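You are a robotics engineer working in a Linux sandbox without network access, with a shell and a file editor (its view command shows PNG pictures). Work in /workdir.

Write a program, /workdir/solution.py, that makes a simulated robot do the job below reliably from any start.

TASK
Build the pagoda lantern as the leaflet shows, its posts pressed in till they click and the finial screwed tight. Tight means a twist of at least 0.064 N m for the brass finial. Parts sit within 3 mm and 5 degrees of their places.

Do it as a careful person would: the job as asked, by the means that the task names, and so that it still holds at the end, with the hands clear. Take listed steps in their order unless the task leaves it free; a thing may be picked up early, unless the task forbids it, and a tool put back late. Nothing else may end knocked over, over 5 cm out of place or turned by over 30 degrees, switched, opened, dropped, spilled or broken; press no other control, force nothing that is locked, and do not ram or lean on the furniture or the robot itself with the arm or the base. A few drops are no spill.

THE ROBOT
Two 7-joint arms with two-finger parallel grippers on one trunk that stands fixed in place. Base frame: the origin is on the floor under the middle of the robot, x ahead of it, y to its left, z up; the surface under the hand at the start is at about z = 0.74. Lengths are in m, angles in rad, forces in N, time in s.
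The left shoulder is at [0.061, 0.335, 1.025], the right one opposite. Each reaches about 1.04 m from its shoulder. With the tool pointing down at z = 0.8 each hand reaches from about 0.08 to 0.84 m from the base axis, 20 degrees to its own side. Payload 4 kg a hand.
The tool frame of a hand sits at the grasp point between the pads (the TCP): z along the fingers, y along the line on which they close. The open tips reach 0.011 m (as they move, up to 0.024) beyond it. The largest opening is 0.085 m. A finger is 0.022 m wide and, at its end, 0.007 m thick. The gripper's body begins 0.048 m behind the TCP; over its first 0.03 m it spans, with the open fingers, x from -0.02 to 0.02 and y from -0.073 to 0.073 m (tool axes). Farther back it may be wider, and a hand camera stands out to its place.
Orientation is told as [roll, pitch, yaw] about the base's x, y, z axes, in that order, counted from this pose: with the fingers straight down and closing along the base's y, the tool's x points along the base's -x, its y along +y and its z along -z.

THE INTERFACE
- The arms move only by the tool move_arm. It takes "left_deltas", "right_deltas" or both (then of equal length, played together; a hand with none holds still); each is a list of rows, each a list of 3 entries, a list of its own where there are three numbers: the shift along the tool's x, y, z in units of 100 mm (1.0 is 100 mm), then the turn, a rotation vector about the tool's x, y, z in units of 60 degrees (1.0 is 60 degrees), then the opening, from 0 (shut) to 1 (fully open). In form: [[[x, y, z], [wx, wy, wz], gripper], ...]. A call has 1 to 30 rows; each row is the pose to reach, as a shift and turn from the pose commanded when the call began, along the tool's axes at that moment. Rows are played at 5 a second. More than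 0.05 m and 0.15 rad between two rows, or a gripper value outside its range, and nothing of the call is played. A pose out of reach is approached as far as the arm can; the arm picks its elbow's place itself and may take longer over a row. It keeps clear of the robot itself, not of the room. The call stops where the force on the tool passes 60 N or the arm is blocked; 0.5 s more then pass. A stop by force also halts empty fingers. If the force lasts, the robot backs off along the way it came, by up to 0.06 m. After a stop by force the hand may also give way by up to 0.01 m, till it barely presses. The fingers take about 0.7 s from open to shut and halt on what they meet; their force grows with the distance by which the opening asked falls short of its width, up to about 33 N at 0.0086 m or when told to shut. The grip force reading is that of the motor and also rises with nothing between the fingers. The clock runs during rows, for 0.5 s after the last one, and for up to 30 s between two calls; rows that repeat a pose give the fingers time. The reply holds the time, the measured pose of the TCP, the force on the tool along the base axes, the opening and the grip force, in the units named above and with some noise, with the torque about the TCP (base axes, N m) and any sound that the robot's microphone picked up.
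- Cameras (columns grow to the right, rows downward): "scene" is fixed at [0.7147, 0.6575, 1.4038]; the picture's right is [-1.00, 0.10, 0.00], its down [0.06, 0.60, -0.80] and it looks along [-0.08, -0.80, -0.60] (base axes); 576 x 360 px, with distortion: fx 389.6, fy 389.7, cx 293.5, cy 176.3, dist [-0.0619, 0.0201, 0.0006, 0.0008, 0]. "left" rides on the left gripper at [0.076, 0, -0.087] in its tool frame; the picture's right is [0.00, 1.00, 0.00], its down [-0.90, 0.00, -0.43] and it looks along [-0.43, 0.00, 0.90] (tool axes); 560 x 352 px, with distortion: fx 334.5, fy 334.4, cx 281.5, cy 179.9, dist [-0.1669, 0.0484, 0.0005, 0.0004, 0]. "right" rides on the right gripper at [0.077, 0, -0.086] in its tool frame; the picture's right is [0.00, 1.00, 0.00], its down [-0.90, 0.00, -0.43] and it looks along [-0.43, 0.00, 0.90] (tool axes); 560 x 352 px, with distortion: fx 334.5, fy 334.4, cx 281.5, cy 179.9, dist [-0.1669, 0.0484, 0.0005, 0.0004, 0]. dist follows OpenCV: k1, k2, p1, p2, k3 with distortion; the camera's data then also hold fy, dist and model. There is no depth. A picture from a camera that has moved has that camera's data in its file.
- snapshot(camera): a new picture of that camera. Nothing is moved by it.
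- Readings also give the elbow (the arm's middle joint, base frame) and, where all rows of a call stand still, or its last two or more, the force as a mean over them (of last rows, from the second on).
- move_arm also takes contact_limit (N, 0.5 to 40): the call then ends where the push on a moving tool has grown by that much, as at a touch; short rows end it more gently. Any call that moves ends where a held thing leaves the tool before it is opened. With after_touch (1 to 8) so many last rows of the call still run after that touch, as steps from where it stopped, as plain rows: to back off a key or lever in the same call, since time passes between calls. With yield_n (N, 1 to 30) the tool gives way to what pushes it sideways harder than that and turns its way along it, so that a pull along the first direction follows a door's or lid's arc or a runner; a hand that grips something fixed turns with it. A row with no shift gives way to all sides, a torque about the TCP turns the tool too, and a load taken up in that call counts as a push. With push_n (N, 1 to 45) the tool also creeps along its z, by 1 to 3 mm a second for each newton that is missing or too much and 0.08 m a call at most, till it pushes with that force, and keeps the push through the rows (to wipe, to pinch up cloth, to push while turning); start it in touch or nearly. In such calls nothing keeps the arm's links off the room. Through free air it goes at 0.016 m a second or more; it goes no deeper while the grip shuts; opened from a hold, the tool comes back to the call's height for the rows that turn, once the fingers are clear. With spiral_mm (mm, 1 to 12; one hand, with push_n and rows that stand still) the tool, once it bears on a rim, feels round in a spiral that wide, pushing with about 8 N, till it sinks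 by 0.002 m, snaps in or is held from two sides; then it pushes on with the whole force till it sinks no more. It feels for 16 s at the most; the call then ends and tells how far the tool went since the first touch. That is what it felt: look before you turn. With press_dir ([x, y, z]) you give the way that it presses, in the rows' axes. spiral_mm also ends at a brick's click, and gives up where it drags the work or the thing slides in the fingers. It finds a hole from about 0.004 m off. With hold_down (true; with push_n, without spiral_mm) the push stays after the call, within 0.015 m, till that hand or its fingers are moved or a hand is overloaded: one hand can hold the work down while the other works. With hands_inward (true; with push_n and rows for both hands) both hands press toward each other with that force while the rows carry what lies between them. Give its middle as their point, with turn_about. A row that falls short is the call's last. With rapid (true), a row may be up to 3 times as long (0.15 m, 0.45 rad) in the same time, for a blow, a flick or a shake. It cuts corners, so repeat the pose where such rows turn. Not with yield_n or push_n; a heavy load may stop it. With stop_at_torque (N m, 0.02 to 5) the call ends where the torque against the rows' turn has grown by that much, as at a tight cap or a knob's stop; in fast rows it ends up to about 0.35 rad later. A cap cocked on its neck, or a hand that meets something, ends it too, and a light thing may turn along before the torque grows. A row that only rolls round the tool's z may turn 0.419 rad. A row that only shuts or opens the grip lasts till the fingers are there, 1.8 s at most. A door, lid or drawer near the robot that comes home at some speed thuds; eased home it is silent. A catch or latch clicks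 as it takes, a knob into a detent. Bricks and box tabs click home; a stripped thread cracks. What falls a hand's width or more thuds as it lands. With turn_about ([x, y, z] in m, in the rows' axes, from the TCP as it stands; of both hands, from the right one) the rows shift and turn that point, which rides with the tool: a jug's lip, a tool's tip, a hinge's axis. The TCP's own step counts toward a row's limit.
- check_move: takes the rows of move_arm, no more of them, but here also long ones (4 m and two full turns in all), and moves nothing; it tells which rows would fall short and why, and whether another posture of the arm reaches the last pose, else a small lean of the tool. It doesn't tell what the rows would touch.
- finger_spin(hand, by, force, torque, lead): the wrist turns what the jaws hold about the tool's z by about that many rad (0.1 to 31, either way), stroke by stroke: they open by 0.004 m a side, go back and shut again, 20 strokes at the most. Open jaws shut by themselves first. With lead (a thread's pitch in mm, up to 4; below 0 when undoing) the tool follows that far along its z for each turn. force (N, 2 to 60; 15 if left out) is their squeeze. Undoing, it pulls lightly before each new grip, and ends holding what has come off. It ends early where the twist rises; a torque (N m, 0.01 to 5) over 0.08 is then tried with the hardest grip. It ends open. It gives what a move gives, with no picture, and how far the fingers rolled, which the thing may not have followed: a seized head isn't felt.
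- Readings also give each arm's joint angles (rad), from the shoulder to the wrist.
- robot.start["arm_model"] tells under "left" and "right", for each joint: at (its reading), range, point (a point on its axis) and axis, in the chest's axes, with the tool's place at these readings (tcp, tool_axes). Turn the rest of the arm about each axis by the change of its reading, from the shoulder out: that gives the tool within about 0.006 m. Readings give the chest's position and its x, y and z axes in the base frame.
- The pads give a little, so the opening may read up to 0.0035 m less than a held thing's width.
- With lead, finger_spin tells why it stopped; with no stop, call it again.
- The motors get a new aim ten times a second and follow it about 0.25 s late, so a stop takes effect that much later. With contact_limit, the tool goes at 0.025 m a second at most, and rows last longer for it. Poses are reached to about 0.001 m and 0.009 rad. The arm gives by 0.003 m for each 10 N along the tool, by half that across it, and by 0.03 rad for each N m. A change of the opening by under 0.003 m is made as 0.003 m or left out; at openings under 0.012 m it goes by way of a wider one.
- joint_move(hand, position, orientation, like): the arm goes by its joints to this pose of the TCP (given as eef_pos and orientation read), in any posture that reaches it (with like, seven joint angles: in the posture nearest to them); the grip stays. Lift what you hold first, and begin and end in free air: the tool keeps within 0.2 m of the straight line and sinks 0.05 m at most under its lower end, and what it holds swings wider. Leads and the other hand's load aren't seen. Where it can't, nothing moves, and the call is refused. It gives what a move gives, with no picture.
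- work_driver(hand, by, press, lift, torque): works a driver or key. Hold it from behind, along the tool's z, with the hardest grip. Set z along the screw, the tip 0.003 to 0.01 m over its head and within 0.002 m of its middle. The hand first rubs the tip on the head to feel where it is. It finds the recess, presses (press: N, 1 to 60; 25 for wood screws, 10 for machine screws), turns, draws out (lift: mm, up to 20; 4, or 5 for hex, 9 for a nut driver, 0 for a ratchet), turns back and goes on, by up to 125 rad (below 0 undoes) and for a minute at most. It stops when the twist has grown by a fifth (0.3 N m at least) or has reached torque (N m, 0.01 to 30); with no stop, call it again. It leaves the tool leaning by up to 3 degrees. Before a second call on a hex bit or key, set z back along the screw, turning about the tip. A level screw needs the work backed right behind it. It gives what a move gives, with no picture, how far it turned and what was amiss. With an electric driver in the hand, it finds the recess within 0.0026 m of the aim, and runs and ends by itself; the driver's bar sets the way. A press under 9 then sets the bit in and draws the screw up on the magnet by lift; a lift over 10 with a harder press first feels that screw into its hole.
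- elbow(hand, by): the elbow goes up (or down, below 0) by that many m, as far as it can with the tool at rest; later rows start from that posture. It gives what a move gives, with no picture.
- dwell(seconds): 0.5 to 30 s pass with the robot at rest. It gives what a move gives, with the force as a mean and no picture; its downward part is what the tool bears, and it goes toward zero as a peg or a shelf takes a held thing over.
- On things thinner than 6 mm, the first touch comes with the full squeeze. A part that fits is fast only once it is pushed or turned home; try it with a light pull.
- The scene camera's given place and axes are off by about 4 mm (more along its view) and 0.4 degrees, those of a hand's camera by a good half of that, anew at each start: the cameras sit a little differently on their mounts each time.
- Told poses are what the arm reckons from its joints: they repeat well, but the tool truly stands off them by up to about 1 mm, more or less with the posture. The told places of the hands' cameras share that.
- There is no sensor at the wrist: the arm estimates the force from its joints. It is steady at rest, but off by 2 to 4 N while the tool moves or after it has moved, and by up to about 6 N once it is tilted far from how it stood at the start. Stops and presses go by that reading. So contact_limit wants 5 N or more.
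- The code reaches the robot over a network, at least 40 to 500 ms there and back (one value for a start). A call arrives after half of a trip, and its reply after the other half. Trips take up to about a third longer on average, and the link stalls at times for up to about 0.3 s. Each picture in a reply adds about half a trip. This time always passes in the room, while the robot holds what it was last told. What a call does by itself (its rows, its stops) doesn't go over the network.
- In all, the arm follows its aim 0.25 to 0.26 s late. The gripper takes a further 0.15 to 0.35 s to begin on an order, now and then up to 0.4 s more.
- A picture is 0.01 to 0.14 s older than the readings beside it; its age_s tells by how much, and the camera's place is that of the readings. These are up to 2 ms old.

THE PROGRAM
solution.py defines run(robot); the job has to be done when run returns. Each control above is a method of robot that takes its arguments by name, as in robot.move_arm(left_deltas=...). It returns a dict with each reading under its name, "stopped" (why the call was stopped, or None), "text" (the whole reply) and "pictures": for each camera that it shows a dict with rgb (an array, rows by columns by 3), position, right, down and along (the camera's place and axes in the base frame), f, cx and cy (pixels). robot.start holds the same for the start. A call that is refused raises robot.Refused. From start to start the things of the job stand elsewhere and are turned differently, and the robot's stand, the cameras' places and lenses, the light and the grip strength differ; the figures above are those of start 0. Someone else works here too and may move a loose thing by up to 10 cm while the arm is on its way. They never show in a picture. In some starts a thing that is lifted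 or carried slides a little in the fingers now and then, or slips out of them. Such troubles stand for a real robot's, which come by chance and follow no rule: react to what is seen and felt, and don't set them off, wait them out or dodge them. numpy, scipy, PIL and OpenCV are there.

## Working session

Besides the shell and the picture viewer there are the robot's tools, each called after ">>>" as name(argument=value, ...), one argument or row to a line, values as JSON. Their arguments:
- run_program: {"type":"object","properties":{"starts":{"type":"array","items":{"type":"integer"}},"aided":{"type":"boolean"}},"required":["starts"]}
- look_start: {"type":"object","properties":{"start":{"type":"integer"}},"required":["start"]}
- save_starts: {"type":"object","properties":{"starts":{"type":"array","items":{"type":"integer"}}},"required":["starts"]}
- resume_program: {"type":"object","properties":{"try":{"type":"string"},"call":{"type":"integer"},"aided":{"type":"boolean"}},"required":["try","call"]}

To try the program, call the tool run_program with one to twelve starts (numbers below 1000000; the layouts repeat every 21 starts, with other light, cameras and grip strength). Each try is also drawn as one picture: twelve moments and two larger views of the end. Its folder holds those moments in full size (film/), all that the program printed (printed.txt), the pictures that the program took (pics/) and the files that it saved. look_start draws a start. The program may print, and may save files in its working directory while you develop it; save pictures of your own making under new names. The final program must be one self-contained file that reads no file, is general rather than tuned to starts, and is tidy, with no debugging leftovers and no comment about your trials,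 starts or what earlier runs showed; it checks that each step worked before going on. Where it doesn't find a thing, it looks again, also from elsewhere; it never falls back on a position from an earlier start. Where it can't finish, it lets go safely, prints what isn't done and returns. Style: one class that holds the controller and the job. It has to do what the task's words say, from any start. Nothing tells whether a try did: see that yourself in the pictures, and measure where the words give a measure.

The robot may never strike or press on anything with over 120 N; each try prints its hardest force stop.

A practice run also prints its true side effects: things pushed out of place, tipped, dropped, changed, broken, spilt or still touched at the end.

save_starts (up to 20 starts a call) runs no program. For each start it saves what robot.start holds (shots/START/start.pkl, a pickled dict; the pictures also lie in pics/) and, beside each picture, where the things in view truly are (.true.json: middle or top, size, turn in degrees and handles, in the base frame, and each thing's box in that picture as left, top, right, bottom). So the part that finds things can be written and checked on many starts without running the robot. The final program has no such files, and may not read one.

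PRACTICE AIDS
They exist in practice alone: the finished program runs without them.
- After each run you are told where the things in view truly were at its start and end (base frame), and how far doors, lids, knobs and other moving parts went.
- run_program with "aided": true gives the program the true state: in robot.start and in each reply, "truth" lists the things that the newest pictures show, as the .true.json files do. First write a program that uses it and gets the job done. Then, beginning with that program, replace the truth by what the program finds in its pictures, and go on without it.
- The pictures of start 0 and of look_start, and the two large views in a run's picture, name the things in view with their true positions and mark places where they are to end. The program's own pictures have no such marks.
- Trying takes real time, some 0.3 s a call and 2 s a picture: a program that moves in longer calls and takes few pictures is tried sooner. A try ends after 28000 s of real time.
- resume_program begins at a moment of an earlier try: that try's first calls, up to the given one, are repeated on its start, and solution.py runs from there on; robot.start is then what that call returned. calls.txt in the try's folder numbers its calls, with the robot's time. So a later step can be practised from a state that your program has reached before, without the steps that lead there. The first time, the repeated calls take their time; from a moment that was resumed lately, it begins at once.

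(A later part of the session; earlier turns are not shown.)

```bash
cd /workdir; cat src/b_arm.py src/c_plan.py
```

```text
class LanternBuilder:
    """The controller of both arms, and the job."""

    def __init__(self, robot):
        self.robot = robot
        self.reading = robot.start
        chest, axes = np.array(robot.start["chest position"]), np.array(robot.start["chest axes"])
        self.shoulder = {hand: chest + robot.start["arm_model"][hand]["point"][1] @ axes for hand in HANDS}
        self.aim = {hand: self.measured(hand) for hand in HANDS}
        self.opening = {hand: FULL_OPENING for hand in HANDS}
        self.mount = {hand: np.eye(4) for hand in HANDS}
        self.held = None
        self.sounds = []
        self.things = []
        self.clutter = np.full(MAP_SIZE, TABLE, np.float32)
        self.bare = np.zeros(MAP_SIZE, bool)

    # ---------------------------------------------------------------- moving the arms

    def call(self, control, **arguments):
        """Uses a control of the robot, keeps its readings and tells whether it was stopped."""
        self.reading = getattr(self.robot, control)(**arguments)
        self.sounds += [line for line in self.reading["text"].splitlines() if line.startswith("heard:")]
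        return bool(self.reading["stopped"])

    def measured(self, hand):
        roll, pitch, yaw = self.reading[hand + "_orientation"]
        return pose(*self.reading[hand + "_eef_pos"], yaw, -pitch, roll) @ tool(yaw=np.pi)

    def bearing(self, hand, frame):
        x, y = frame[:2, 3] - self.shoulder[hand][:2]
        return np.arctan2(y, x)

    def line(self, hand, start, end, step=0.04, turn_step=0.135):
        """Poses from start to end, turning the way round that keeps the wrist off its stop."""
        first, last = (tool_numbers(frame, self.bearing(hand, frame)) for frame in (start, end))
        change = last - first
        turn = np.hypot(change[3], np.linalg.norm(change[4:])) + 0.5 * min(abs(change[3]), abs(change[5]))
        count = int(max(np.linalg.norm(change[:3]) / step, turn / turn_step)) + 1
        return tool(*(first + change * np.linspace(0, 1, count + 1)[1:, None]).T)

    def play(self, hand, poses, **options):
        """Moves through the poses and tells whether it was stopped on the way."""
        for first in range(0, len(poses), 20):
            part = np.array(poses[first:first + 20])
            rows = [[(10 * step[:3, 3]).tolist(),
                     (Rotation.from_matrix(step[:3, :3]).as_rotvec() * 3 / np.pi).tolist(),
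                     self.opening[hand] / FULL_OPENING] for step in np.linalg.inv(self.aim[hand]) @ part]
            stopped = self.call("move_arm", **{hand + "_deltas": rows}, **options)
            stopped = stopped or "out of reach" in self.reading["text"]
            self.aim[hand] = self.measured(hand) if stopped or "push_n" in options else part[-1]
            if stopped:
                return True
        return False

    def trim(self, hand, share):
        """In free air, takes a share of the tool's error for a slip in the reckoning of its aim."""
        aim = tool_numbers(self.aim[hand])
        self.aim[hand] = tool(*(aim + share * (tool_numbers(self.measured(hand), aim[3]) - aim)))

    def move(self, hand, target, step=0.04):
        """Moves straight through free air and tells whether it was stopped."""
        stopped = self.play(hand, self.line(hand, self.aim[hand], target, step))
        self.trim(hand, 0.6)
        return stopped

    def feel(self, hand, target, limit=6.0, step=0.004):
        """Moves straight until it touches something, and tells whether it did."""
        return self.play(hand, self.line(hand, self.aim[hand], target, step), contact_limit=limit)

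    def push(self, hand, force, rows, **options):
        down = (-self.aim[hand][2, :3]).tolist()
        self.play(hand, [self.aim[hand]] * rows, push_n=force, press_dir=down, **options)

    def jaws(self, hand, opening):
        """Sets the jaws, waits for them and tells the width between them."""
        self.opening[hand] = opening
        self.play(hand, [self.aim[hand]] * 3)
        return self.reading[hand + "_opening"]

    def swing(self, hand, target):
        """Goes by the joints into a posture with the elbow up and the wrist in mid range."""
        angles = Rotation.from_matrix((target @ tool(yaw=np.pi))[:3, :3]).as_euler("xyz")
        self.call("joint_move", hand=hand, position=target[:3, 3].tolist(), orientation=angles.tolist(),
                  like=[0.0, 0.5, -0.2, 1.5, 0.1, 1.0, 0.0])
        self.aim[hand] = self.measured(hand)

    def rest_pose(self, hand):
        return tool(0.5, 1.35 * self.shoulder[hand][1], 1.03, 0.0, 0.2)

    def twisted(self, hand):
        """Whether the elbow has drifted far out or the wrist has turned over."""
        angles = self.reading[hand + "_joint angles"]
        return abs(angles[2]) > 1.45 or abs(angles[4]) > 1.9 or angles[5] < -0.05

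    def unwind(self, hand):
        height = self.rest_pose(hand)[2, 3] + 0.1
        self.move(hand, raised(self.aim[hand], height - self.aim[hand][2, 3]))
        self.swing(hand, raised(self.rest_pose(hand), 0.1))

    def travel(self, hand, target, rise=0.0):
        """Goes over everything on the table to a pose above the target; tells whether it was stopped."""
        for other in HANDS:
            if other != hand and distance(self.aim[other], self.rest_pose(other)) > 0.05:
                self.play(other, self.route(other, self.aim[other], self.rest_pose(other), self.things))
        held = self.held if self.held and self.held.hand == hand else None
        others = [thing for thing in self.things if not (held and thing is held.thing)]
        for _ in range(2):
            if self.twisted(hand):
                self.unwind(hand)
            stopped = self.play(hand, self.route(hand, self.aim[hand], raised(target, rise), others, held))
            self.trim(hand, 0.6)
            if not self.twisted(hand):
                break
        return stopped

    # ---------------------------------------------------------------- planning

    def strain(self, hand, tools, least_bend=0.2):
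        """How awkward each pose of the tool is for an arm; infinite where it is out of reach."""
        x, y, z, point = np.moveaxis(tools[..., :3, :], -1, 0)
        span = point - WRIST * z - self.shoulder[hand]
        reach, along = np.linalg.norm(span, axis=-1), unit(span)
        down = unit(along * along[..., 2:] - UP)
        cosine = np.clip((FOREARM ** 2 + reach ** 2 - UPPER_ARM ** 2) / (2 * FOREARM * reach), -1, 1)[..., None]
        forearm = cosine * along + np.sqrt(1 - cosine ** 2) * down
        bend = np.arccos(np.clip((forearm * z).sum(-1), -1, 1))
        roll = np.arctan2((forearm * y).sum(-1), (forearm * x).sum(-1))
        level = np.cross(along, down)
        twist = np.arctan2((z * level).sum(-1), (z * np.cross(level, forearm)).sum(-1))
        lean, side = np.arcsin(np.clip(x[..., 2], -1, 1)), np.arcsin(np.clip(y[..., 2], -1, 1))
        cost = ((np.maximum(reach - 0.68, 0) / 0.04) ** 2 + (roll / 2.2) ** 2 + (twist / 1.5) ** 2
                + (np.maximum(0.8 - bend, 0) / 0.4) ** 2 + ((lean - 0.2) / 0.5) ** 2 + (side / 0.1) ** 2)
        possible = ((reach < REACH) & (reach > 0.32) & (bend > least_bend) & (bend < 1.92) & (abs(roll) < 2.6)
                    & (abs(twist) < 1.9) & (z[..., 2] < -0.45) & (lean > -0.66) & (abs(side) < 0.2))
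        return np.where(possible, cost, np.inf)

    def heights(self, things):
        """The map of how high things stand on the table."""
        heights = self.clutter.copy()
        solids = [placed(thing.pose, box_points(box)) for thing in things for box in BOXES[thing.kind]]
        for corners in sorted(solids, key=lambda corners: corners[:, 2].max()):
            cells = np.round((corners[:, 1::-1] - MAP_CORNER[::-1]) / CELL * 16).astype(np.int32)
            cv2.fillConvexPoly(heights, cv2.convexHull(cells), float(corners[:, 2].max()), shift=4)
        return np.maximum(heights, self.clutter)

    @staticmethod
    def padded(heights, margin):
        size = 2 * int(margin / CELL) + 1
        return cv2.dilate(heights, np.ones((size, size), np.uint8)) + margin

    @staticmethod
    def headroom(tools, points, heights):
        """How far the tool could sink from each pose before one of the points meets the map."""
        spots = placed(tools.astype(np.float32), points.astype(np.float32))
        cells = np.clip(np.round((spots[..., :2] - MAP_CORNER) / CELL).astype(int), 0, np.array(MAP_SIZE) - 1)
        return (spots[..., 2] - heights[cells[..., 0], cells[..., 1]]).min(-1)

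    def crowding(self, tools, opening, things):
        """The cost of standing so near to the things; infinite where the hand would touch them."""
        fingers, body = hand_points(opening)
        heights = self.heights(things)
        cost = np.zeros(len(tools))
        for margin, price in ((0.0025, np.inf), (0.005, 2.0), (0.009, 1.0)):
            fine, wide = self.padded(heights, margin), self.padded(heights, margin + 0.004)
            fine[fine < TABLE + margin + 0.001] = TABLE + 0.002
            open_yet = np.flatnonzero(cost == 0)
            for part in np.array_split(open_yet, len(open_yet) // 2000 + 1):
                near = np.minimum(self.headroom(tools[part], fingers, fine), self.headroom(tools[part], body, wide))
                cost[part[near < 0]] = price
        return cost

    def arch(self, hand, start, end, points, heights):
        """Poses that lead from the start to above the end, no higher than the points need to clear the map."""
        ground = np.concatenate([[start], self.line(hand, start, end, 0.008, 0.045)])
        needed = ground[:, 2, 3] - np.minimum(self.headroom(ground, points, heights), 0)
        ramps = 0.012 * abs(np.subtract.outer(*[np.arange(len(ground))] * 2))
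        needed = (needed - ramps).max(1)
        needed = np.minimum(np.maximum.accumulate(needed), np.maximum.accumulate(needed[::-1])[::-1])
        top = raised(ground, needed - ground[:, 2, 3])
        final = raised(end, max(-self.headroom(end, points, heights), 0))
        return np.array([*self.line(hand, start, top[0], 0.02), *top[:-1:3], top[-1],
                         *self.line(hand, top[-1], final, 0.025)])

    def route(self, hand, start, end, things, held=None):
        """Poses that lead over all things to above the end, by a detour where the arm needs one."""
        points = np.vstack(hand_points(self.opening[hand] if held is None else GRIPS[held.thing.kind].gap))
        if held:
            inside = np.linalg.inv(held.grip)
            points = np.vstack([points] + [placed(inside, box_points(box, 5)) for box in BOXES[held.thing.kind]])
        heights = self.padded(self.heights(things), 0.013)
        direct = self.arch(hand, start, end, points, heights)
        if np.isfinite(self.strain(hand, direct)).all():
            return direct
        for share, lean in ((0.5, 0.4), (0.0, 0.4), (1.0, 0.4)):
            between = start + share * (end - start)
            stop = tool(*between[:2, 3], max(start[2, 3], end[2, 3]), self.bearing(hand, between), lean)
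            first = self.arch(hand, start, stop, points, heights)
            detour = np.concatenate([first, self.arch(hand, first[-1], end, points, heights)])
            if np.isfinite(self.strain(hand, detour)).all():
                return detour
        return direct

    @staticmethod
    def grips(kind, stance):
        """Poses of the tool that would hold a thing that stands or lies like this, in the thing's frame."""
        rule = GRIPS[kind]
        ways, leans = np.meshgrid(np.arange(rule.ways) * 2 * np.pi / rule.ways, np.arange(-31, 32) / 10)
        tip = fingertip(rule.width)
        tools = stance @ tool(z=rule.height, yaw=ways.ravel(), lean=leans.ravel()) @ pose(z=PAD - tip)
        tools = tools[(tools[:, 2, 2] < -np.cos(rule.lean)) & (abs(tools[:, 2, 1]) < 0.2) & (tools[:, 2, 0] > -0.6)]
        corners = box_points((PAD, rule.gap / 2 + 0.007, tip, tip))
        lowest = placed(tools, corners)[..., 2].min(-1)
        return np.linalg.inv(stance) @ raised(tools, np.maximum(TABLE + rule.floor - lowest, 0))

    def handling(self, kind, poses, grips, things):
        """The cost of holding a thing among other things, for each hand, pose of the thing and grip."""
        tools = poses[:, None] @ grips
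        cost = np.array([self.strain(hand, tools) + self.strain(hand, raised(tools, 0.06)) for hand in HANDS]) / 2
        usable = np.isfinite(cost).any(0)
        cost[:, usable] += self.crowding(tools[usable], GRIPS[kind].gap, things)
        return cost

    def onward(self, kind, poses, goals, later, things):
        """The least cost of moving a thing from each of these poses to a goal, with the goal's later cost."""
        if not len(poses) or not len(goals):
            return np.full(len(poses), np.inf)
        grips = self.grips(kind, poses[0])
        putting = (self.handling(kind, goals, grips, things) + later[:, None]).min(1)
        usable = np.isfinite(putting).any(0)
        cost = self.handling(kind, poses, grips[usable], things) + putting[:, None, usable]
        return cost.min((0, 2), initial=np.inf)

    def plan(self, choices, goals, things, later=None):
        """The easiest way to take one of the choices to one of the goals, or None."""
        options = []
        for thing in choices:
            others = [other for other in things if other is not thing]
            grips = self.grips(thing.kind, thing.pose)
            taking = self.handling(thing.kind, thing.pose[None], grips, others)
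            usable = np.isfinite(taking).any((0, 1))
            grips = grips[usable]
            cost = taking[..., usable] + self.handling(thing.kind, goals, grips, others)
            if later is not None:
                cost += later[:, None]
            for index in np.argsort(cost, axis=None)[:min(60, np.isfinite(cost).sum())]:
                hand, goal, grip = np.unravel_index(index, cost.shape)
                options.append(Record(cost=cost[hand, goal, grip], hand=HANDS[hand], thing=thing, others=others,
                                      goal=goal, grip=grips[grip]))
        for plan in sorted(options, key=lambda option: option.cost):
            take, put = plan.thing.pose @ plan.grip, goals[plan.goal] @ plan.grip
            if np.isfinite(self.strain(plan.hand, self.route(plan.hand, take, put, plan.others, plan))).all():
                return plan
        return None

    def easiest(self, tools, things=None):
        """The hand, and the pose among these, that suit best for work with shut fingers."""
        crowded = 0.0 if things is None else self.crowding(tools, 0.0, things)
        costs = np.array([self.strain(hand, raised(tools, 0.02)) + crowded for hand in HANDS])
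        if not np.isfinite(costs).any():
            raise RuntimeError("a place is out of reach")
        hand, index = np.unravel_index(costs.argmin(), costs.shape)
        return HANDS[hand], tools[index]

    def rehearse(self, plinth):
        """Plans the lantern on a plinth that stands there: the hardest step's cost, and all things after it."""
        things = [Record(**vars(thing)) for thing in self.things]
        next(thing for thing in things if thing.kind == "plinth").pose = plinth
        hardest = 0.0
        for thing in things:
            if thing.seat is not None:
                thing.pose = plinth @ thing.seat
        for kind in ("post", "votive", "pane", "roof"):
            for seat in self.free_seats(kind):
                loose = [thing for thing in things if thing.kind == kind and thing.seat is None]
                plan = Record(thing=loose[0], goal=0, cost=0.0)
                if kind in ("post", "pane"):
                    plan = self.plan(loose, plinth @ seat, things)
                if plan is None:
                    return np.inf, things
                plan.thing.pose, plan.thing.seat = plinth @ seat[plan.goal], seat[plan.goal]
                hardest = max(hardest, plan.cost)
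        return hardest, things

    def plinth_places(self):
        """Clear places near the plinth, those first from which its sides are easiest to reach."""
        plinth = self.loose("plinth")[0]
        shifts = [(0.0, 0.0)] + [(r * np.cos(a), r * np.sin(a)) for r in (0.015, 0.03, 0.044, 0.07, 0.1)
                                 for a in np.arange(12) * np.pi / 6]
        moves = np.array([(*shift, turn) for shift in shifts for turn in (0, -0.15, 0.15, -0.3, 0.3, -0.45, 0.45)])
        places = pose(moves[:, 0], moves[:, 1]) @ plinth.pose @ pose(yaw=moves[:, 2])
        size = np.hypot(moves[:, 0], moves[:, 1])
        cost = 15 * size + 10 * (size > 0.045) + abs(moves[:, 2])
        grips = tool(z=GRIPS["pane"].height + 0.13, lean=np.arange(7) / 10)
        cost += np.max([np.min([self.strain(hand, places[:, None, None] @ seat[:, None] @ grips).min((1, 2))
                                for hand in HANDS], 0) for seat in seats("pane")], 0)
        others = self.heights([thing for thing in self.things if thing is not plinth])
        outline = box_points(BOXES["plinth"][0], 15)
        for margin, price in ((0.02, 0.5), (0.006, np.inf)):
            cost[self.headroom(places, outline, self.padded(others, margin)) < -margin - 0.002] += price
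        return places[np.argsort(cost)[:np.isfinite(cost).sum()]]

    def spots(self, things, count=14):
        """Points of the bare table with much room round them, and not far from the robot."""
        free = self.bare & (self.heights(things) <= TABLE)
        room = cv2.distanceTransform(free.astype(np.uint8), cv2.DIST_L2, 5) * CELL
        points = MAP_CORNER + CELL * np.moveaxis(np.indices(MAP_SIZE), 0, -1)
        far = np.min([np.linalg.norm(points - self.shoulder[hand][:2], axis=-1) for hand in HANDS], 0)
        score = np.where(room > 0.035, np.minimum(room, 0.08) - 0.5 * np.maximum(far - 0.68, 0), -np.inf)
        spots = []
        while len(spots) < count and np.isfinite(score).any():
            spots.append(points[np.unravel_index(score.argmax(), MAP_SIZE)])
            score[np.linalg.norm(points - spots[-1], axis=-1) < 0.03] = -np.inf
        return np.array(spots).reshape(-1, 2)

    def stopovers(self, thing, goals, others):
        """Poses on the table by way of which a thing can get to the goals among others, and the cost from each."""
        around = others + [other for other in self.things if other is not thing]
        x, y = self.spots(around).T[:, :, None]
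        floor = self.padded(self.heights(around), 0.008)

        def spread(stance):
            poses = (pose(x, y, 0.0, np.arange(16) * np.pi / 8) @ stance).reshape(-1, 4, 4)
            return poses, self.headroom(poses, box_points(BOXES[thing.kind][0], 9), floor) > -0.018

        poses, clear = spread(pose(z=TABLE))
        if GRIPS[thing.kind].ways > 4:
            cost = np.repeat(self.onward(thing.kind, poses[::16], goals, np.zeros(len(goals)), others), 16)
        else:
            cost = self.onward(thing.kind, poses, goals, np.zeros(len(goals)), others)
        usable = clear & np.isfinite(cost)
        poses, cost = poses[usable], cost[usable] + STOPOVER
        if upright(thing.pose):
            return poses, cost
        lying, clear = spread(pose(*-thing.pose[:2, 3]) @ thing.pose)
        further = self.onward(thing.kind, lying[clear], poses, cost, others) + STOPOVER
        usable = np.isfinite(further)
        return np.concatenate([poses, lying[clear][usable]]), np.concatenate([cost, further[usable]])
```

```bash
cd /workdir; cat src/d1_fit.py src/d_truth.py src/e_job.py
```

```text
    # ---------------------------------------------------------------- fitting shapes to pictures

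    def camera(self, view):
        return view.told @ self.mount[view.hand]

    def sample(self, view, pixels):
        """The picture's colours at pixels, balanced so that the table is grey."""
        columns, rows = np.moveaxis(pixels.astype(np.float32), -1, 0)
        return cv2.remap(view.rgb, columns, rows, cv2.INTER_LINEAR, borderMode=cv2.BORDER_REPLICATE) * self.balance[view.hand]

    def scene(self, view, things):
        """The bodies in a picture: the given things, then all others, then the hand."""
        others = [other for other in self.things if not any(other is thing for thing in things)]
        return [(thing.pose, SHAPES[thing.kind]) for thing in things + others] + [(view.tool, hand_shape(view.opening))]

    def outline(self, view, things):
        """Points on the things' visible outlines, with their pixels, normals and the colours on both sides."""
        camera, points, tangents, inner = self.camera(view), [], [], []
        for thing in things:
            for piece in SHAPES[thing.kind]:
                corners = placed(thing.pose, piece.points)
                local = (corners - camera[:3, 3]) @ camera[:3, :3]
                if piece.sharp and local[:, 2].min() > 0.02:
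                    flat = (local[:, :2] / local[:, 2:] * view.lens[0, 0]).astype(np.float32)
                    ring = cv2.convexHull(flat, returnPoints=False).ravel()
                    ring = np.append(ring, ring[0])
                    lengths = np.append(0, np.cumsum(np.linalg.norm(np.diff(flat[ring], axis=0), axis=1)))
                    side, share = np.divmod(np.interp(np.arange(1, lengths[-1], 3), lengths, range(len(ring))), 1)
                    start, end = corners[ring[side.astype(int)]], corners[ring[side.astype(int) + 1]]
                    points += list(start + share[:, None] * (end - start))
                    tangents += list(unit(end - start))
                    inner += [piece.colour] * len(side)
        points, tangents, inner = np.reshape(points, (-1, 3)), np.reshape(tangents, (-1, 3)), np.array(inner, "U5")
        pixels = project(view, camera, points)
        normals = unit(project(view, camera, points + 1e-4 * tangents) - pixels) @ [[0, -1], [1, 0]]
        shown = np.flatnonzero(((pixels > 3) & (pixels < np.array(view.rgb.shape[1::-1]) - 4)).all(1))
        outer = inner.copy()
        if len(shown):
            probes = pixels[shown] + np.array([-1.6, 0.3, 2.0])[:, None, None] * normals[shown]
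            hits = cast(camera[:3, 3], rays_through(view, camera, probes), self.scene(view, things))
            owner, colour, depth = (hit.reshape(3, -1) for hit in hits)
            outer[shown] = colour[2]
            far = np.linalg.norm(points[shown] - camera[:3, 3], axis=1)
            shown = shown[(owner[0] < len(things)) & (colour[0] == inner[shown]) & (depth[0] > far - 0.03)
                          & (colour[1:] != inner[shown]).all(0) & (colour != "hand").all(0)]
        return Record(points=points[shown], pixels=pixels[shown], normals=normals[shown],
                      inner=inner[shown], outer=outer[shown])

    def edges(self, view, things, reach):
        """Looks across the things' outlines, as far as the reach, for the edges that the picture has."""
        marks = self.outline(view, things)
        marks.found = np.zeros(len(marks.points), bool)
        if not len(marks.points):
            return marks
        far = np.linalg.norm(marks.points.mean(0) - view.told[:3, 3])
        span = max(reach * view.lens[0, 0] / far, 2.0)
        steps = np.arange(-span - 1.5, span + 1.51, 0.25)
        lines = marks.pixels[:, None] + steps[:, None] * marks.normals[:, None]
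        along = marks.normals[:, None, ::-1] * (1, -1)
        colours = sum(self.sample(view, lines + shift * along) for shift in (-1, 0, 1)) / 3
        change = np.zeros(colours[:, 12:, 0].shape)
        for names, sign in ((marks.inner, 1), (marks.outer, -1)):
            for name in set(names):
                like = likeness(colours[names == name], name or "table")
                change[names == name] += np.maximum(sign * (like[:, :-12] - like[:, 12:]), 0)
        slope = 4 * np.linalg.norm(gaussian_filter1d(colours, 2.4, axis=1, order=1), axis=-1)[:, 6:-6]
        peak = (slope[:, 1:-1] >= slope[:, :-2]) & (slope[:, 1:-1] > slope[:, 2:])
        strength = peak * (slope * np.minimum(change, 1))[:, 1:-1]
        best = (strength / (1 + (steps[7:-7] / span) ** 2)).argmax(1)
        before, at, after = (np.take_along_axis(slope, best[:, None] + step, 1)[:, 0] for step in range(3))
        offsets = steps[best + 7] + 0.125 * (before - after) / np.minimum(before - 2 * at + after, -1e-6)
        marks.pixels = marks.pixels + offsets[:, None] * marks.normals
        marks.found = strength[np.arange(len(best)), best] > 4
        return marks

    def fit(self, things, views, slack, reach=0.008, mount_slack=0.0):
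        """Moves things as one till their outlines lie on the pictures' edges; tells the share that then does.

        The slack says how freely they shift along, and turn about, the base's axes; the mount's slack says
        the same of the camera of the first view.
        """
        hand, scales = views[0].hand, np.concatenate([slack, mount_slack * np.ones(6)])
        for share in (1, 0.6, 0.3, 0.1, 0.05):
            marks = [self.edges(view, things, share * reach) for view in views]
            pivot = pose(*things[0].pose[:3, 3])

            def errors(change):
                motion, mount = pivot @ nudge(change[:6]) @ np.linalg.inv(pivot), nudge(change[6:])
                return np.concatenate([((project(view, self.camera(view) @ mount, placed(motion, mark.points))
                                         - mark.pixels) * mark.normals).sum(1)[mark.found]
                                       for view, mark in zip(views, marks)])

            start, step = errors(np.zeros(12)), np.zeros(12)
            slopes = np.column_stack([(errors(0.01 * change) - start) / 0.01 for change in np.diag(scales)])
            for width in np.geomspace(max(2 * np.abs(start).mean() if len(start) else 0, 0.5), 0.4 + share, 8):
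                weighted = slopes.T / (1 + ((start + slopes @ step) / width) ** 2)
                step = np.linalg.solve(weighted @ slopes + np.eye(12), -weighted @ start)
            left = errors(step * scales)
            for thing in things:
                thing.pose = pivot @ nudge((step * scales)[:6]) @ np.linalg.inv(pivot) @ thing.pose
            self.mount[hand] = self.mount[hand] @ nudge((step * scales)[6:])
        self.last = Record(marks=marks, left=left)
        return (abs(left) < 1).sum() / max(sum(len(mark.found) for mark in marks), 20)

    # ---- truth-based stand-in for the perception
    NAMES={'lantern plinth':'plinth','grooved post':'post','post block':'post block','fretwork pane':'pane','pane block':'pane block','pink votive':'votive','pagoda roof':'roof','brass finial':'finial'}
    shots=0
    tag=''
    def look(self, hand):
        import pickle
        r=self.robot.snapshot(camera=hand); self.shots+=1
        v=Record(hand=hand,truth=r.get('truth') or [],pic=r['pictures'][hand])
        pickle.dump(dict(hand=hand,pic=v.pic,truth=v.truth,tool=self.measured(hand),opening=self.reading[hand+'_opening'],time=self.reading['time_s'],tag=self.tag,
            things=[(t.kind,t.pose,t.seat) for t in self.things],held=self.held and (self.held.thing.kind,self.held.grip)),open('v%03d.pkl'%self.shots,'wb'))
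        return v
    def true_pose(self,t,old=None):
        k=self.NAMES[t['name']]; x,y,z=t['centre']; a=np.radians(t['yaw'])
        if k=='finial' and t['tilt']>45:
            if old is not None and not upright(old): return pose(*(np.array(t['centre'])-placed(old,np.array([[0,0,.02]]))[0]))@old
            return pose(x,y,z,a+np.pi,-np.radians(t['tilt']))@pose(z=-0.02)
        if t['tilt']>20: raise RuntimeError('TILTED '+str(t))
        if k=='pane block': a+=np.pi/2
        if old is not None:
            period={'pane':np.pi,'pane block':np.pi,'votive':1e-6,'finial':1e-6}.get(k,np.pi/2); a0=yaw_of(old); a=a0+(a-a0+period/2)%period-period/2
        return pose(x,y,{'post':0.75,'pane':0.746}.get(k,0.74),a)
    def locate(self, thing, views):
        c=placed(thing.pose,np.array([[0,0,BOXES[thing.kind][-1][3]/2]]))[0]
        for v in views:
            for t in v.truth:
                if self.NAMES.get(t['name'])==thing.kind and np.linalg.norm(c-t['centre'])<0.02:
                    new=self.true_pose(t,thing.pose)
                    if distance(new,thing.pose)>0.002: print('  shifted',thing.kind,(new[:3,3]-thing.pose[:3,3]).round(4))
                    thing.pose=new; return True
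        print('  NOT THERE',thing.kind,c.round(3),[(t['centre'],t['tilt']) for v in views for t in v.truth if self.NAMES.get(t['name'])==thing.kind])
        return False
    def survey(self):
        print('SURVEY',self.reading['time_s']); T={}
        for hand,sign in(('left',1),('right',-1)):
            self.opening[hand]=FULL_OPENING
            for x,y in ((0.54,0.28),(0.68,0.17),(0.54,0.06)):
                self.travel(hand,tool(x,sign*y,1.08,0.0,0.5))
                for t in self.look(hand).truth:
                    if t['name'] in self.NAMES: T[(t['name'],)+tuple(np.round(np.array(t['centre'])/0.02))+()]=t
        old=self.things; self.things=[t for t in old if t.seat is not None]
        for t in T.values():
            k=self.NAMES[t['name']]
            if any(o.kind==k and np.linalg.norm(placed(o.pose,np.array([[0,0,BOXES[k][-1][3]/2]]))[0]-t['centre'])<0.015 for o in self.things): continue
            prev=[o.pose for o in old if o.kind==k and k in('plinth','finial')]
            self.things.append(Record(kind=k,pose=self.true_pose(t,prev[0] if prev else None),seat=None))
        
        if not self.bare.any():
            m=np.zeros(MAP_SIZE,np.uint8); c=np.argwhere(self.heights(self.things)>TABLE)[:,::-1]
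            cv2.fillConvexPoly(m,cv2.convexHull(c.astype(np.int32)),1); self.bare=m>0
    def begin(self):
        for hand in HANDS: self.swing(hand,self.rest_pose(hand))
        print([self.reading[h+'_joint angles'] for h in HANDS])
        self.tag='survey'; self.survey(); self.tag='cal'
        for hand in HANDS[::-1]:
            for yaw,lean in ((-1.3,0.25),(0,0.7),(0,-0.1),(1.3,0.25)):
                self.view(hand,self.plinth.pose[:3,3]+0.024*UP,yaw,lean,0.24)
        self.tag=''
    def view(self,hand,point,yaw,lean,far):
        yaws,leans=(a.ravel() for a in np.meshgrid(np.arange(-13,14)/10,np.arange(-4,18)/20))
        targets=tool(*point,self.bearing(hand,pose(*point))+yaws,leans)@pose(-0.076+far*0.3,0.0,0.087-far*0.954)
        cost=0.1*self.strain(hand,raised(targets,0.02),0.55)+(yaws-yaw)**2+4*(leans-lean)**2
        self.opening[hand]=FULL_OPENING
        self.travel(hand,targets[cost.argmin()])
        return self.look(hand)
    def inspect(self,thing,hand):
        self.locate(thing,[self.view(hand,thing.pose[:3,3]+0.024*UP,0.0,0.44,0.26)])
    def check_above(self,seat):
        self.tag='above'; v=self.look(self.held.hand); self.locate(self.plinth,[v]); self.inhand(v); self.tag=''
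    def inhand(self,v):
        k=self.held.thing.kind; T=self.measured(self.held.hand)
        P=T@np.linalg.inv(self.held.grip); c=placed(P,np.array([[0,0,BOXES[k][-1][3]/2]]))[0]
        ts=[t for t in v.truth if self.NAMES.get(t['name'])==k]
        if ts:
            t=min(ts,key=lambda t:np.linalg.norm(c-t['centre'])); d=(t['centre']-c)*1e3
            print('  inhand',self.tag,k,d.round(1),'tilt',t['tilt'],'SLID' if np.linalg.norm(d)>2.5 or t['tilt']>1 else '')
    def extra(self,hand,tag):
        self.tag=tag; v=self.look(hand)
        if self.held and self.held.hand==hand: self.inhand(v)
        self.tag=''
    # ---------------------------------------------------------------- handling the parts

    def loose(self, kind):
        return [thing for thing in self.things if thing.kind == kind and thing.seat is None]

    def free_seats(self, kind):
        taken = [thing.seat for thing in self.things if thing.kind == kind and thing.seat is not None]
        return [seat for seat in seats(kind) if all(distance(seat[0], other) > 0.01 for other in taken)]

    @property
    def plinth(self):
        return self.loose("plinth")[0]

    def holding(self):
        width = GRIPS[self.held.thing.kind].width
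        return abs(self.reading[self.held.hand + "_opening"] - width) < min(0.005, 0.6 * width)

    def take(self, plan):
        """Looks at a thing from just above and grips it there; tells whether it is in the hand."""
        hand, thing, rule = plan.hand, plan.thing, GRIPS[plan.thing.kind]
        self.opening[hand] = rule.gap
        self.travel(hand, thing.pose @ plan.grip, 0.045)
        expected = thing.pose @ plan.grip
        if not self.locate(thing, [self.look(hand)]):
            self.survey()
            return False
        target = thing.pose @ plan.grip
        if distance(target, expected) > 0.008 or abs(target[:3, :3] - expected[:3, :3]).max() > 0.15:
            return False
        self.move(hand, raised(target, self.aim[hand][2, 3] - target[2, 3]))
        if self.feel(hand, target, 7.0, 0.005):
            self.move(hand, raised(self.aim[hand], 0.04), 0.02)
            return False
        error = np.linalg.inv(target) @ self.measured(hand)
        self.held = Record(hand=hand, thing=thing,
                           grip=plan.grip @ pose(error[0, 3], 0.0, error[2, 3], lean=error[2, 0]))
        self.jaws(hand, 0.0)
        if self.holding():
            return True
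        self.let_go()
        return False

    def let_go(self):
        hand, thing = self.held.hand, self.held.thing
        if self.holding():
            thing.pose = self.measured(hand) @ np.linalg.inv(self.held.grip)
        self.jaws(hand, GRIPS[thing.kind].gap)
        self.held = None

    def carry(self, goal):
        """Brings the held thing above a goal; tells whether it is still in the hand."""
        stopped = self.travel(self.held.hand, goal @ self.held.grip)
        if self.holding() and not stopped:
            return True
        if self.holding():
            raise RuntimeError(f"the {self.held.thing.kind} met something on its way")
        self.let_go()
        self.survey()
        return False

    def line_up(self, goal):
        """Holds the thing's foot steady at a pose in free air."""
        hand, grip = self.held.hand, self.held.grip
        self.move(hand, goal @ grip, 0.025)
        for _ in range(3):
            error = goal[:3, 3] - (self.measured(hand) @ np.linalg.inv(grip))[:3, 3]
            if np.hypot(*error[:2]) < 0.0005:
                break
            self.play(hand, [pose(*(0.8 * error)) @ self.aim[hand]] * 2)

    def lower(self, goal, entry=0.0):
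        """Lowers the held thing into a goal whose mouth lies at a height; tells how far it stopped short."""
        hand, grip = self.held.hand, self.held.grip
        self.line_up(raised(goal, entry + 0.014))
        drop = self.aim[hand][2, 3] - (goal @ grip)[2, 3]
        self.feel(hand, raised(self.aim[hand], -drop - 0.005))
        return self.shortfall(goal)

    def shortfall(self, goal):
        return self.measured(self.held.hand)[2, 3] - (goal @ self.held.grip)[2, 3]

    def feel_in(self, goal, force):
        """Feels round for the way in from where the held thing bears; tells how far it is then short."""
        self.push(self.held.hand, force, 3, spiral_mm=5)
        return self.shortfall(goal)

    def put_aside(self, thing, stopovers, later):
        """Puts a thing down at the stopover that costs least in all; tells whether there is a way."""
        plan = self.plan([thing], stopovers, self.things, later)
        if plan and self.take(plan) and self.carry(stopovers[plan.goal]):
            self.lower(stopovers[plan.goal])
            self.let_go()
        return plan is not None

    def fetch(self, kind):
        """Brings a part above a free seat of its kind, by way of the table if need be, and tells that seat."""
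        for _ in range(12):
            options = np.concatenate(self.free_seats(kind))
            goals = self.plinth.pose @ options
            plan = self.plan([thing for thing in self.loose(kind) if upright(thing.pose)], goals, self.things)
            if plan is None or (plan.cost > STOPOVER + 1 and kind == "votive"):
                thing = self.loose(kind)[0]
                others = [other for other in self.things if other is not thing]
                if self.put_aside(thing, *self.stopovers(thing, goals, others)):
                    continue
            if plan is None:
                raise RuntimeError(f"the hands can't bring the {kind} to its place")
            if self.take(plan) and self.carry(goals[plan.goal]):
                self.check_above(options[plan.goal])
                return options[plan.goal]
        raise RuntimeError(f"no {kind} could be fetched")

    def press(self, thing, forces):
        """Presses on a thing's top with shut fingers, harder until it clicks; tells how high its top is."""
        top = placed(thing.pose, np.array([[0, 0, BOXES[thing.kind][0][3]]]))[0]
        yaw, lean = (a.ravel() for a in np.meshgrid(np.arange(-6, 7) / 4, [0.0, 0.15, 0.25, 0.35, 0.45]))
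        tip = pose(np.where(lean > 0, PAD - 0.001, 0.0), 0.0, -fingertip(0.0))
        others = [other for other in self.things if other is not thing]
        hand, target = self.easiest(tool(*top, yaw, lean) @ tip, others)
        self.travel(hand, target, 0.016)
        self.jaws(hand, 0.0)
        self.sounds = []
        self.feel(hand, raised(target, -0.008), 6.0, 0.003)
        for force in forces:
            if not self.clicked():
                self.push(hand, force, 6)
        height = self.measured(hand)[2, 3] - target[2, 3]
        self.move(hand, raised(target, 0.02), 0.01)
        return height

    def clicked(self):
        return any("snap" in sound or "click" in sound for sound in self.sounds)

    # ---------------------------------------------------------------- the steps of the job

    def bring_plinth_into_reach(self):
        """Slides the plinth a little by its ring if one of its sides is out of reach."""
        for _ in range(6):
            if self.rehearse(self.plinth.pose)[0] < 4.5:
                return
            for place in self.plinth_places()[:25]:
                plan = self.plan([self.plinth], place[None], self.things)
                if plan and self.rehearse(place)[0] < 4:
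                    break
            else:
                return
            if self.take(plan):
                self.move(plan.hand, raised(self.aim[plan.hand], 0.002))
                self.move(plan.hand, raised(place @ self.held.grip, 0.002), 0.005)
                self.feel(plan.hand, raised(place @ self.held.grip, -0.001))
                self.let_go()
                self.inspect(self.plinth, plan.hand)

    def clear_finial(self):
        """Lays the finial aside beforehand if the finished lantern would be in the way of the hand."""
        for _ in range(3):
            finial = self.loose("finial")[0]
            later = [thing for thing in self.rehearse(self.plinth.pose)[1] if thing.kind != "finial"]
            stopovers, cost = self.stopovers(finial, self.plinth.pose @ seats("finial")[0], later)
            waiting = self.plan([finial], stopovers, later, cost)
            now = self.plan([finial], stopovers, self.things, cost)
            if upright(finial.pose) or now is None or (waiting and waiting.cost < now.cost + 1):
                return
            self.put_aside(finial, stopovers, cost)

    def fit_post(self):
        seat = self.fetch("post")
        goal, post = self.plinth.pose @ seat, self.held.thing
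        self.sounds = []
        if self.lower(goal, 0.011) > 0.005:
            self.feel_in(goal, 12)
        self.let_go()
        post.pose, post.seat = goal, seat
        if not self.clicked():
            self.press(post, (15, 25, 35, 45))

    def fit_votive(self):
        seat = self.fetch("votive")
        goal, votive = self.plinth.pose @ seat, self.held.thing
        if self.lower(goal, 0.009) > 0.005:
            self.feel_in(goal, 8)
        self.let_go()
        votive.pose, votive.seat = goal, seat

    def fit_pane(self):
        seat = self.fetch("pane")
        goal, pane = self.plinth.pose @ seat, self.held.thing
        if self.lower(goal, 0.105) > 0.05:
            raise RuntimeError("a pane doesn't enter its grooves")
        self.let_go()
        pane.pose, pane.seat = goal, seat

    def fit_roof(self):
        seat = self.fetch("roof")
        goal, roof = self.plinth.pose @ seat, self.held.thing
        if self.lower(goal, 0.01) > 0.005:
            self.feel_in(goal, 8)
        self.let_go()
        roof.pose, roof.seat = goal, seat

    def fit_finial(self):
        seat = self.fetch("finial")
        goal, finial = self.plinth.pose @ seat, self.held.thing
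        if self.lower(goal, 0.003) > 0.0018:
            self.feel_in(goal, 8)
        self.let_go()
        finial.seat = seat
        self.screw(finial)

    def screw(self, finial):
        """Runs the finial down in strokes about its own axis, for which the tool may lean, and tightens it."""
        rule, stroke = GRIPS["finial"], 1.05
        hand = min(HANDS, key=lambda hand: np.linalg.norm(finial.pose[:3, 3] - self.shoulder[hand]))
        middle, turned = self.bearing(hand, finial.pose), 0.0

        def grip(yaw, lean):
            sunk = min(turned * THREAD_PITCH / (2 * np.pi), THREAD_LENGTH)
            point = finial.pose[:3, 3] + (rule.height - sunk) * UP
            return tool(*point, middle + yaw, lean) @ pose(z=PAD - fingertip(rule.width))

        def least_lean(yaws, rise):
            for lean in np.arange(13) / 20:
                if np.isfinite(self.strain(hand, raised(grip(yaws, lean), rise))).all():
                    return lean
            raise RuntimeError("the finial is out of reach")

        def turn(yaw, lean, **options):
            now = tool_numbers(self.aim[hand], middle)[3:5] - (middle, 0)
            count = int(np.hypot(yaw - now[0], lean - now[1]) / 0.13) + 1
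            return self.play(hand, grip(*np.linspace(now, (yaw, lean), count + 1)[1:].T), **options)

        lean = max(least_lean(np.array([-stroke, stroke]), 0.01), least_lean(0.0, 0.05))
        self.opening[hand] = rule.gap
        self.travel(hand, grip(0.0, lean), 0.045)
        self.feel(hand, grip(0.0, lean), 7.0)
        for _ in range(40):
            turn(stroke, lean)
            self.trim(hand, 0.5)
            if self.jaws(hand, 0.021) < 0.0235:
                raise RuntimeError("the finial is off its stud")
            stopped = turn(-stroke, lean, stop_at_torque=0.15)
            turned += stroke - (tool_numbers(self.aim[hand], middle)[3] - middle)
            self.jaws(hand, rule.gap)
            if turned > 2 * np.pi * (THREAD_LENGTH / THREAD_PITCH - (0.5 if stopped else -0.1)):
                turn(0.0, least_lean(0.0, 0.0))
                if self.tighten(hand) and self.tighten(hand):
                    turn(0.0, lean)
                    return
        raise RuntimeError("the finial doesn't come tight")

    def tighten(self, hand):
        """Twists the finial on, and tells whether it stood firm against more than the twist wanted."""
        stopped = self.call("finger_spin", hand=hand, by=0.7, lead=THREAD_PITCH * 1e3, torque=TIGHT)
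        self.aim[hand] = self.measured(hand)
        return stopped and "torque asked for" in self.reading["stopped"]

    def withdraw(self):
        for hand in sorted(HANDS, key=lambda hand: -distance(self.aim[hand], self.rest_pose(hand))):
            if distance(self.aim[hand], self.rest_pose(hand)) > 0.05:
                self.travel(hand, self.rest_pose(hand))

    def build(self):
        try:
            self.begin()
            self.bring_plinth_into_reach()
            self.clear_finial()
            for kind, fit in (("post", self.fit_post), ("votive", self.fit_votive), ("pane", self.fit_pane),
                              ("roof", self.fit_roof), ("finial", self.fit_finial)):
                while self.free_seats(kind):
                    fit()
        except RuntimeError as trouble:
            print("Not finished:", trouble)
        self.withdraw()


def run(robot):
    LanternBuilder(robot).build()
```

```bash
cd /workdir; cat dev/lib.py dev/t_cal.py dev/t_ov.py dev/log.py dev/idx.py; ls runs; ls shots; python3 dev/idx.py runs/018_start0 | head -70
```

```text
import sys,types,pickle,glob,numpy as np,cv2
M=types.ModuleType('M'); exec(open('/workdir/src/a_head.py').read()+open('/workdir/src/a2_shapes.py').read(),M.__dict__)
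sys.path.insert(0,'/workdir/dev')
from truthworld import NAMES,topose
def raw(f):
    v=pickle.load(open(f,'rb')); p=v['pic']; C=np.eye(4); U,_,V=np.linalg.svd(np.array([p['right'],p['down'],p['along']]).T); C[:3,:3]=U@V; C[:3,3]=p['position']
    return M.Record(hand=v['hand'],rgb=p['rgb'],told=C,lens=np.array([[p['f'],0,p['cx']],[0,p['fy'],p['cy']],[0,0,1]]),distortion=np.array(p['dist'],float),tool=v['tool'],opening=v['opening'],raw=v,f=f,tag=v['tag'])
def world(v):
    """believed things at the time of the picture"""
    r=v.raw
    if not r['things']: return [M.Record(kind=NAMES[t['name']],pose=topose(M,t),seat=None) for t in r['truth'] if t['name'] in NAMES]
    return [M.Record(kind=k,pose=p,seat=s) for k,p,s in r['things']]
exec('class See:\n'+open('/workdir/src/d1_fit.py').read(),M.__dict__)
import copy
PLANAR=np.array([0.01,0.01,0,0,0,0.1]); FREE=np.array([0.01,0.01,0.01,0.05,0.05,0.1]); MOUNT=np.array([0.002]*3+[0.004]*3)
def load(R):
    V=[raw(f) for f in sorted(glob.glob(R+'/v*.pkl'))]
    for v in V: v.rgb=v.rgb.astype(np.float32)
    s=M.See(); s.mount={h:np.eye(4) for h in M.HANDS}; s.balance={}
    for h in M.HANDS:
        px=np.concatenate([v.rgb[:220:4,::4].reshape(-1,3) for v in V[:6] if v.hand==h])+1
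        ok=(px.max(1)/px.min(1)<1.35)&(px.min(1)>80); s.balance[h]=160/np.median(px[ok],0)
    return s,V
def calibrate(s,V,verbose=False):
    s.things=world([v for v in V if v.tag=='cal'][0]); P=[t for t in s.things if t.kind=='plinth'][0]; s.cal={}
    for h in M.HANDS:
        vs=[v for v in V if v.tag in('cal','survey') and v.hand==h][:7]
        q=s.fit([P],vs,PLANAR,0.008,MOUNT); s.cal[h]=P.pose.copy()
        if verbose: print(' ',h,'q %.2f'%q,'med %.2f'%np.median(abs(s.last.left)),'pose',(P.pose[:3,3]*1e3).round(2),round(M.yaw_of(P.pose),4),'mount',(s.mount[h][:3,3]*1e3).round(2),(M.Rotation.from_matrix(s.mount[h][:3,:3]).as_rotvec()*1e3).round(1))
def draw(v,marks,sc=1):
    im=cv2.resize(v.rgb[:,:,::-1].astype(np.uint8),None,fx=sc,fy=sc,interpolation=cv2.INTER_CUBIC)
    for p,ok,e in zip(marks.pixels,marks.found,marks.err):
        x,y=((p+0.5)*sc).astype(int); cv2.circle(im,(int(x),int(y)),sc//2,(0,255,0) if ok and abs(e)<1 else (0,255,255) if ok else (0,0,255),-1)
    return im
def shown(s,v,things,sc=1):
    m=s.edges(v,things,0); p=M.project(v,s.camera(v),m.points); m.err=((p-m.pixels)*m.normals).sum(1); m.pixels=p
    return draw(v,m,sc)
def montage(ims,cols=3,out='/workdir/view/a.png'):
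    ims=list(ims)
    while len(ims)%cols: ims.append(0*ims[0])
    cv2.imwrite(out,np.vstack([np.hstack(ims[i:i+cols]) for i in range(0,len(ims),cols)]))
RUNS=sorted(glob.glob('/workdir/runs/018_start*'))
np.set_printoptions(suppress=True,linewidth=220)
from lib import *
import time
for R in RUNS:
    s,V=load(R); print(R[-8:]); t=time.time(); calibrate(s,V,True)
print(time.time()-t)
from lib import *
ims=[]
for f in sys.argv[1:]:
    v=raw(f); W=world(v); g=np.stack(np.meshgrid(np.arange(560),np.arange(352)),-1).reshape(-1,2)
    B=[(t.pose,M.SHAPES[t.kind]) for t in W]+[(v.tool,M.hand_shape(v.opening))]
    res=[M.cast(v.told[:3,3],M.rays_through(v,v.told,p),B) for p in np.array_split(g,20)]
    lab=np.unique(np.concatenate([r[1] for r in res]),return_inverse=True)[1].reshape(352,560)
    im=v.rgb[:,:,::-1].copy(); im[:-1,:-1][(lab[1:,:-1]!=lab[:-1,:-1])|(lab[:-1,1:]!=lab[:-1,:-1])]=(0,255,0); ims.append(im)
while len(ims)%3: ims.append(0*ims[0])
cv2.imwrite('/workdir/view/a.png',np.vstack([np.hstack(ims[i:i+3]) for i in range(0,len(ims),3)]))


_log=open('log.txt','w',buffering=1); _print=print
def print(*a):
    _print(*a,file=_log)
    if str(a[0]).startswith(('Not','Done')): _print(*a)
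def _wrap(name,show):
    f=getattr(LanternBuilder,name)
    def g(self,*a,**k):
        r=f(self,*a,**k); s=show(self,r,*a,**k)
        if s: print('%6.1f'%self.reading['time_s'],name,s)
        return r
    setattr(LanternBuilder,name,g)
def _call(self,r,control,**k):
    x=[l[:200] for l in self.reading['text'].split('\n') if not l.startswith(('left_','right_','left j','right j','chest','time_s')) and 'changed by as much' not in l]
    return x and control+' '+str(x)
_wrap('call',_call)
_wrap('take',lambda s,r,p:'%s %s %s cost %.1f %s op %.4f q %s'%(p.thing.kind,p.hand,r,p.cost,tool_numbers(s.aim[p.hand]).round(3).tolist(),s.reading[p.hand+'_opening'],s.reading[p.hand+'_joint angles']))
_wrap('lower',lambda s,r,*a:'short %.1f %s q %s'%(r*1e3,tool_numbers(s.aim[s.held.hand]).round(3).tolist(),s.reading[s.held.hand+'_joint angles']))
_wrap('feel_in',lambda s,r,*a:'short %.1f'%(r*1e3))
_wrap('press',lambda s,r,*a:'height %.1f %s'%(r*1e3,s.sounds))
_wrap('push',lambda s,r,h,f,*a,**k:'%s F %s'%(f,s.reading[h+'_contact_force']))
_wrap('put_aside',lambda s,r,t,*a:'%s -> %s %s up %.2f'%(t.kind,r,t.pose[:3,3].round(3),t.pose[2,2]))
_wrap('bring_plinth_into_reach',lambda s,r:'%s %.2f'%(s.plinth.pose[:3,3].round(3),yaw_of(s.plinth.pose)))

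_wrap('unwind',lambda s,r,h:'%s q %s'%(h,s.reading[h+'_joint angles']))
_q=open('q.txt','w',buffering=1)
def _cq(s,r,control,**k):
    h=k.get('hand') or ('left' if 'left_deltas' in k else 'right')
    _print(h,s.reading['time_s'],*s.reading[h+'_joint angles'],*tool_numbers(s.measured(h)).round(4),file=_q)
_wrap('call',_cq)
import sys,glob,pickle
for f in sorted(glob.glob(sys.argv[1]+'/v*.pkl')):
    v=pickle.load(open(f,'rb')); print(f[-7:-4],v['hand'][0],v['tag'] or '-',v['held'] and v['held'][0] or '',end=' | ')
002_start1
003_start0
004_start0
005_start0
006_start0
007_start1
008_start1
009_start1
010_start1
011_start1
012_start1
013_start1
014_start1
015_start2
015_start4
016_start2
016_start4
017_start0
017_start1
017_start10
017_start11
017_start12
017_start2
017_start3
017_start5
017_start6
017_start7
017_start8
017_start9
018_start0
018_start1
018_start10
018_start11
018_start2
018_start3
018_start6
018_start7
018_start8
018_start9
0
1
10
11
12
13
14
15
16
17
18
19
2
3
4
5
6
7
8
9
001 l survey  | 002 l survey  | 003 l survey  | 004 r survey  | 005 r survey  | 006 r survey  | 007 r cal  | 008 r cal  | 009 r cal  | 010 r cal  | 011 l cal  | 012 l cal  | 013 l cal  | 014 l cal  | 015 r -  | 016 r gripped post | 017 r above post | 018 r lined post | 019 r left  | 020 r -  | 021 r gripped post | 022 r above post | 023 r lined post | 024 r left  | 025 r -  | 026 r gripped post | 027 r above post | 028 r lined post | 029 r left  | 030 r -  | 031 r gripped post | 032 r above post | 033 r lined post | 034 r left  | 035 l -  | 036 l gripped votive | 037 l above votive | 038 l lined votive | 039 l left  | 040 l -  | 041 l gripped pane | 042 l above pane | 043 l lined pane | 044 l left  | 045 l -  | 046 l gripped pane | 047 l above pane | 048 l lined pane | 049 l left  | 050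 l -  | 051 l gripped pane | 052 l above pane | 053 l lined pane | 054 l left  | 055 r -  | 056 r gripped pane | 057 r above pane | 058 r lined pane | 059 r left  | 060 r -  | 061 r gripped roof | 062 r above roof | 063 r lined roof | 064 r left  | 065 r -  | 066 r gripped finial | 067 r lined finial | 068 r left  | 069 r -  | 070 r gripped finial | 071 r above finial | 072 r lined finial | 073 r left  | 
```

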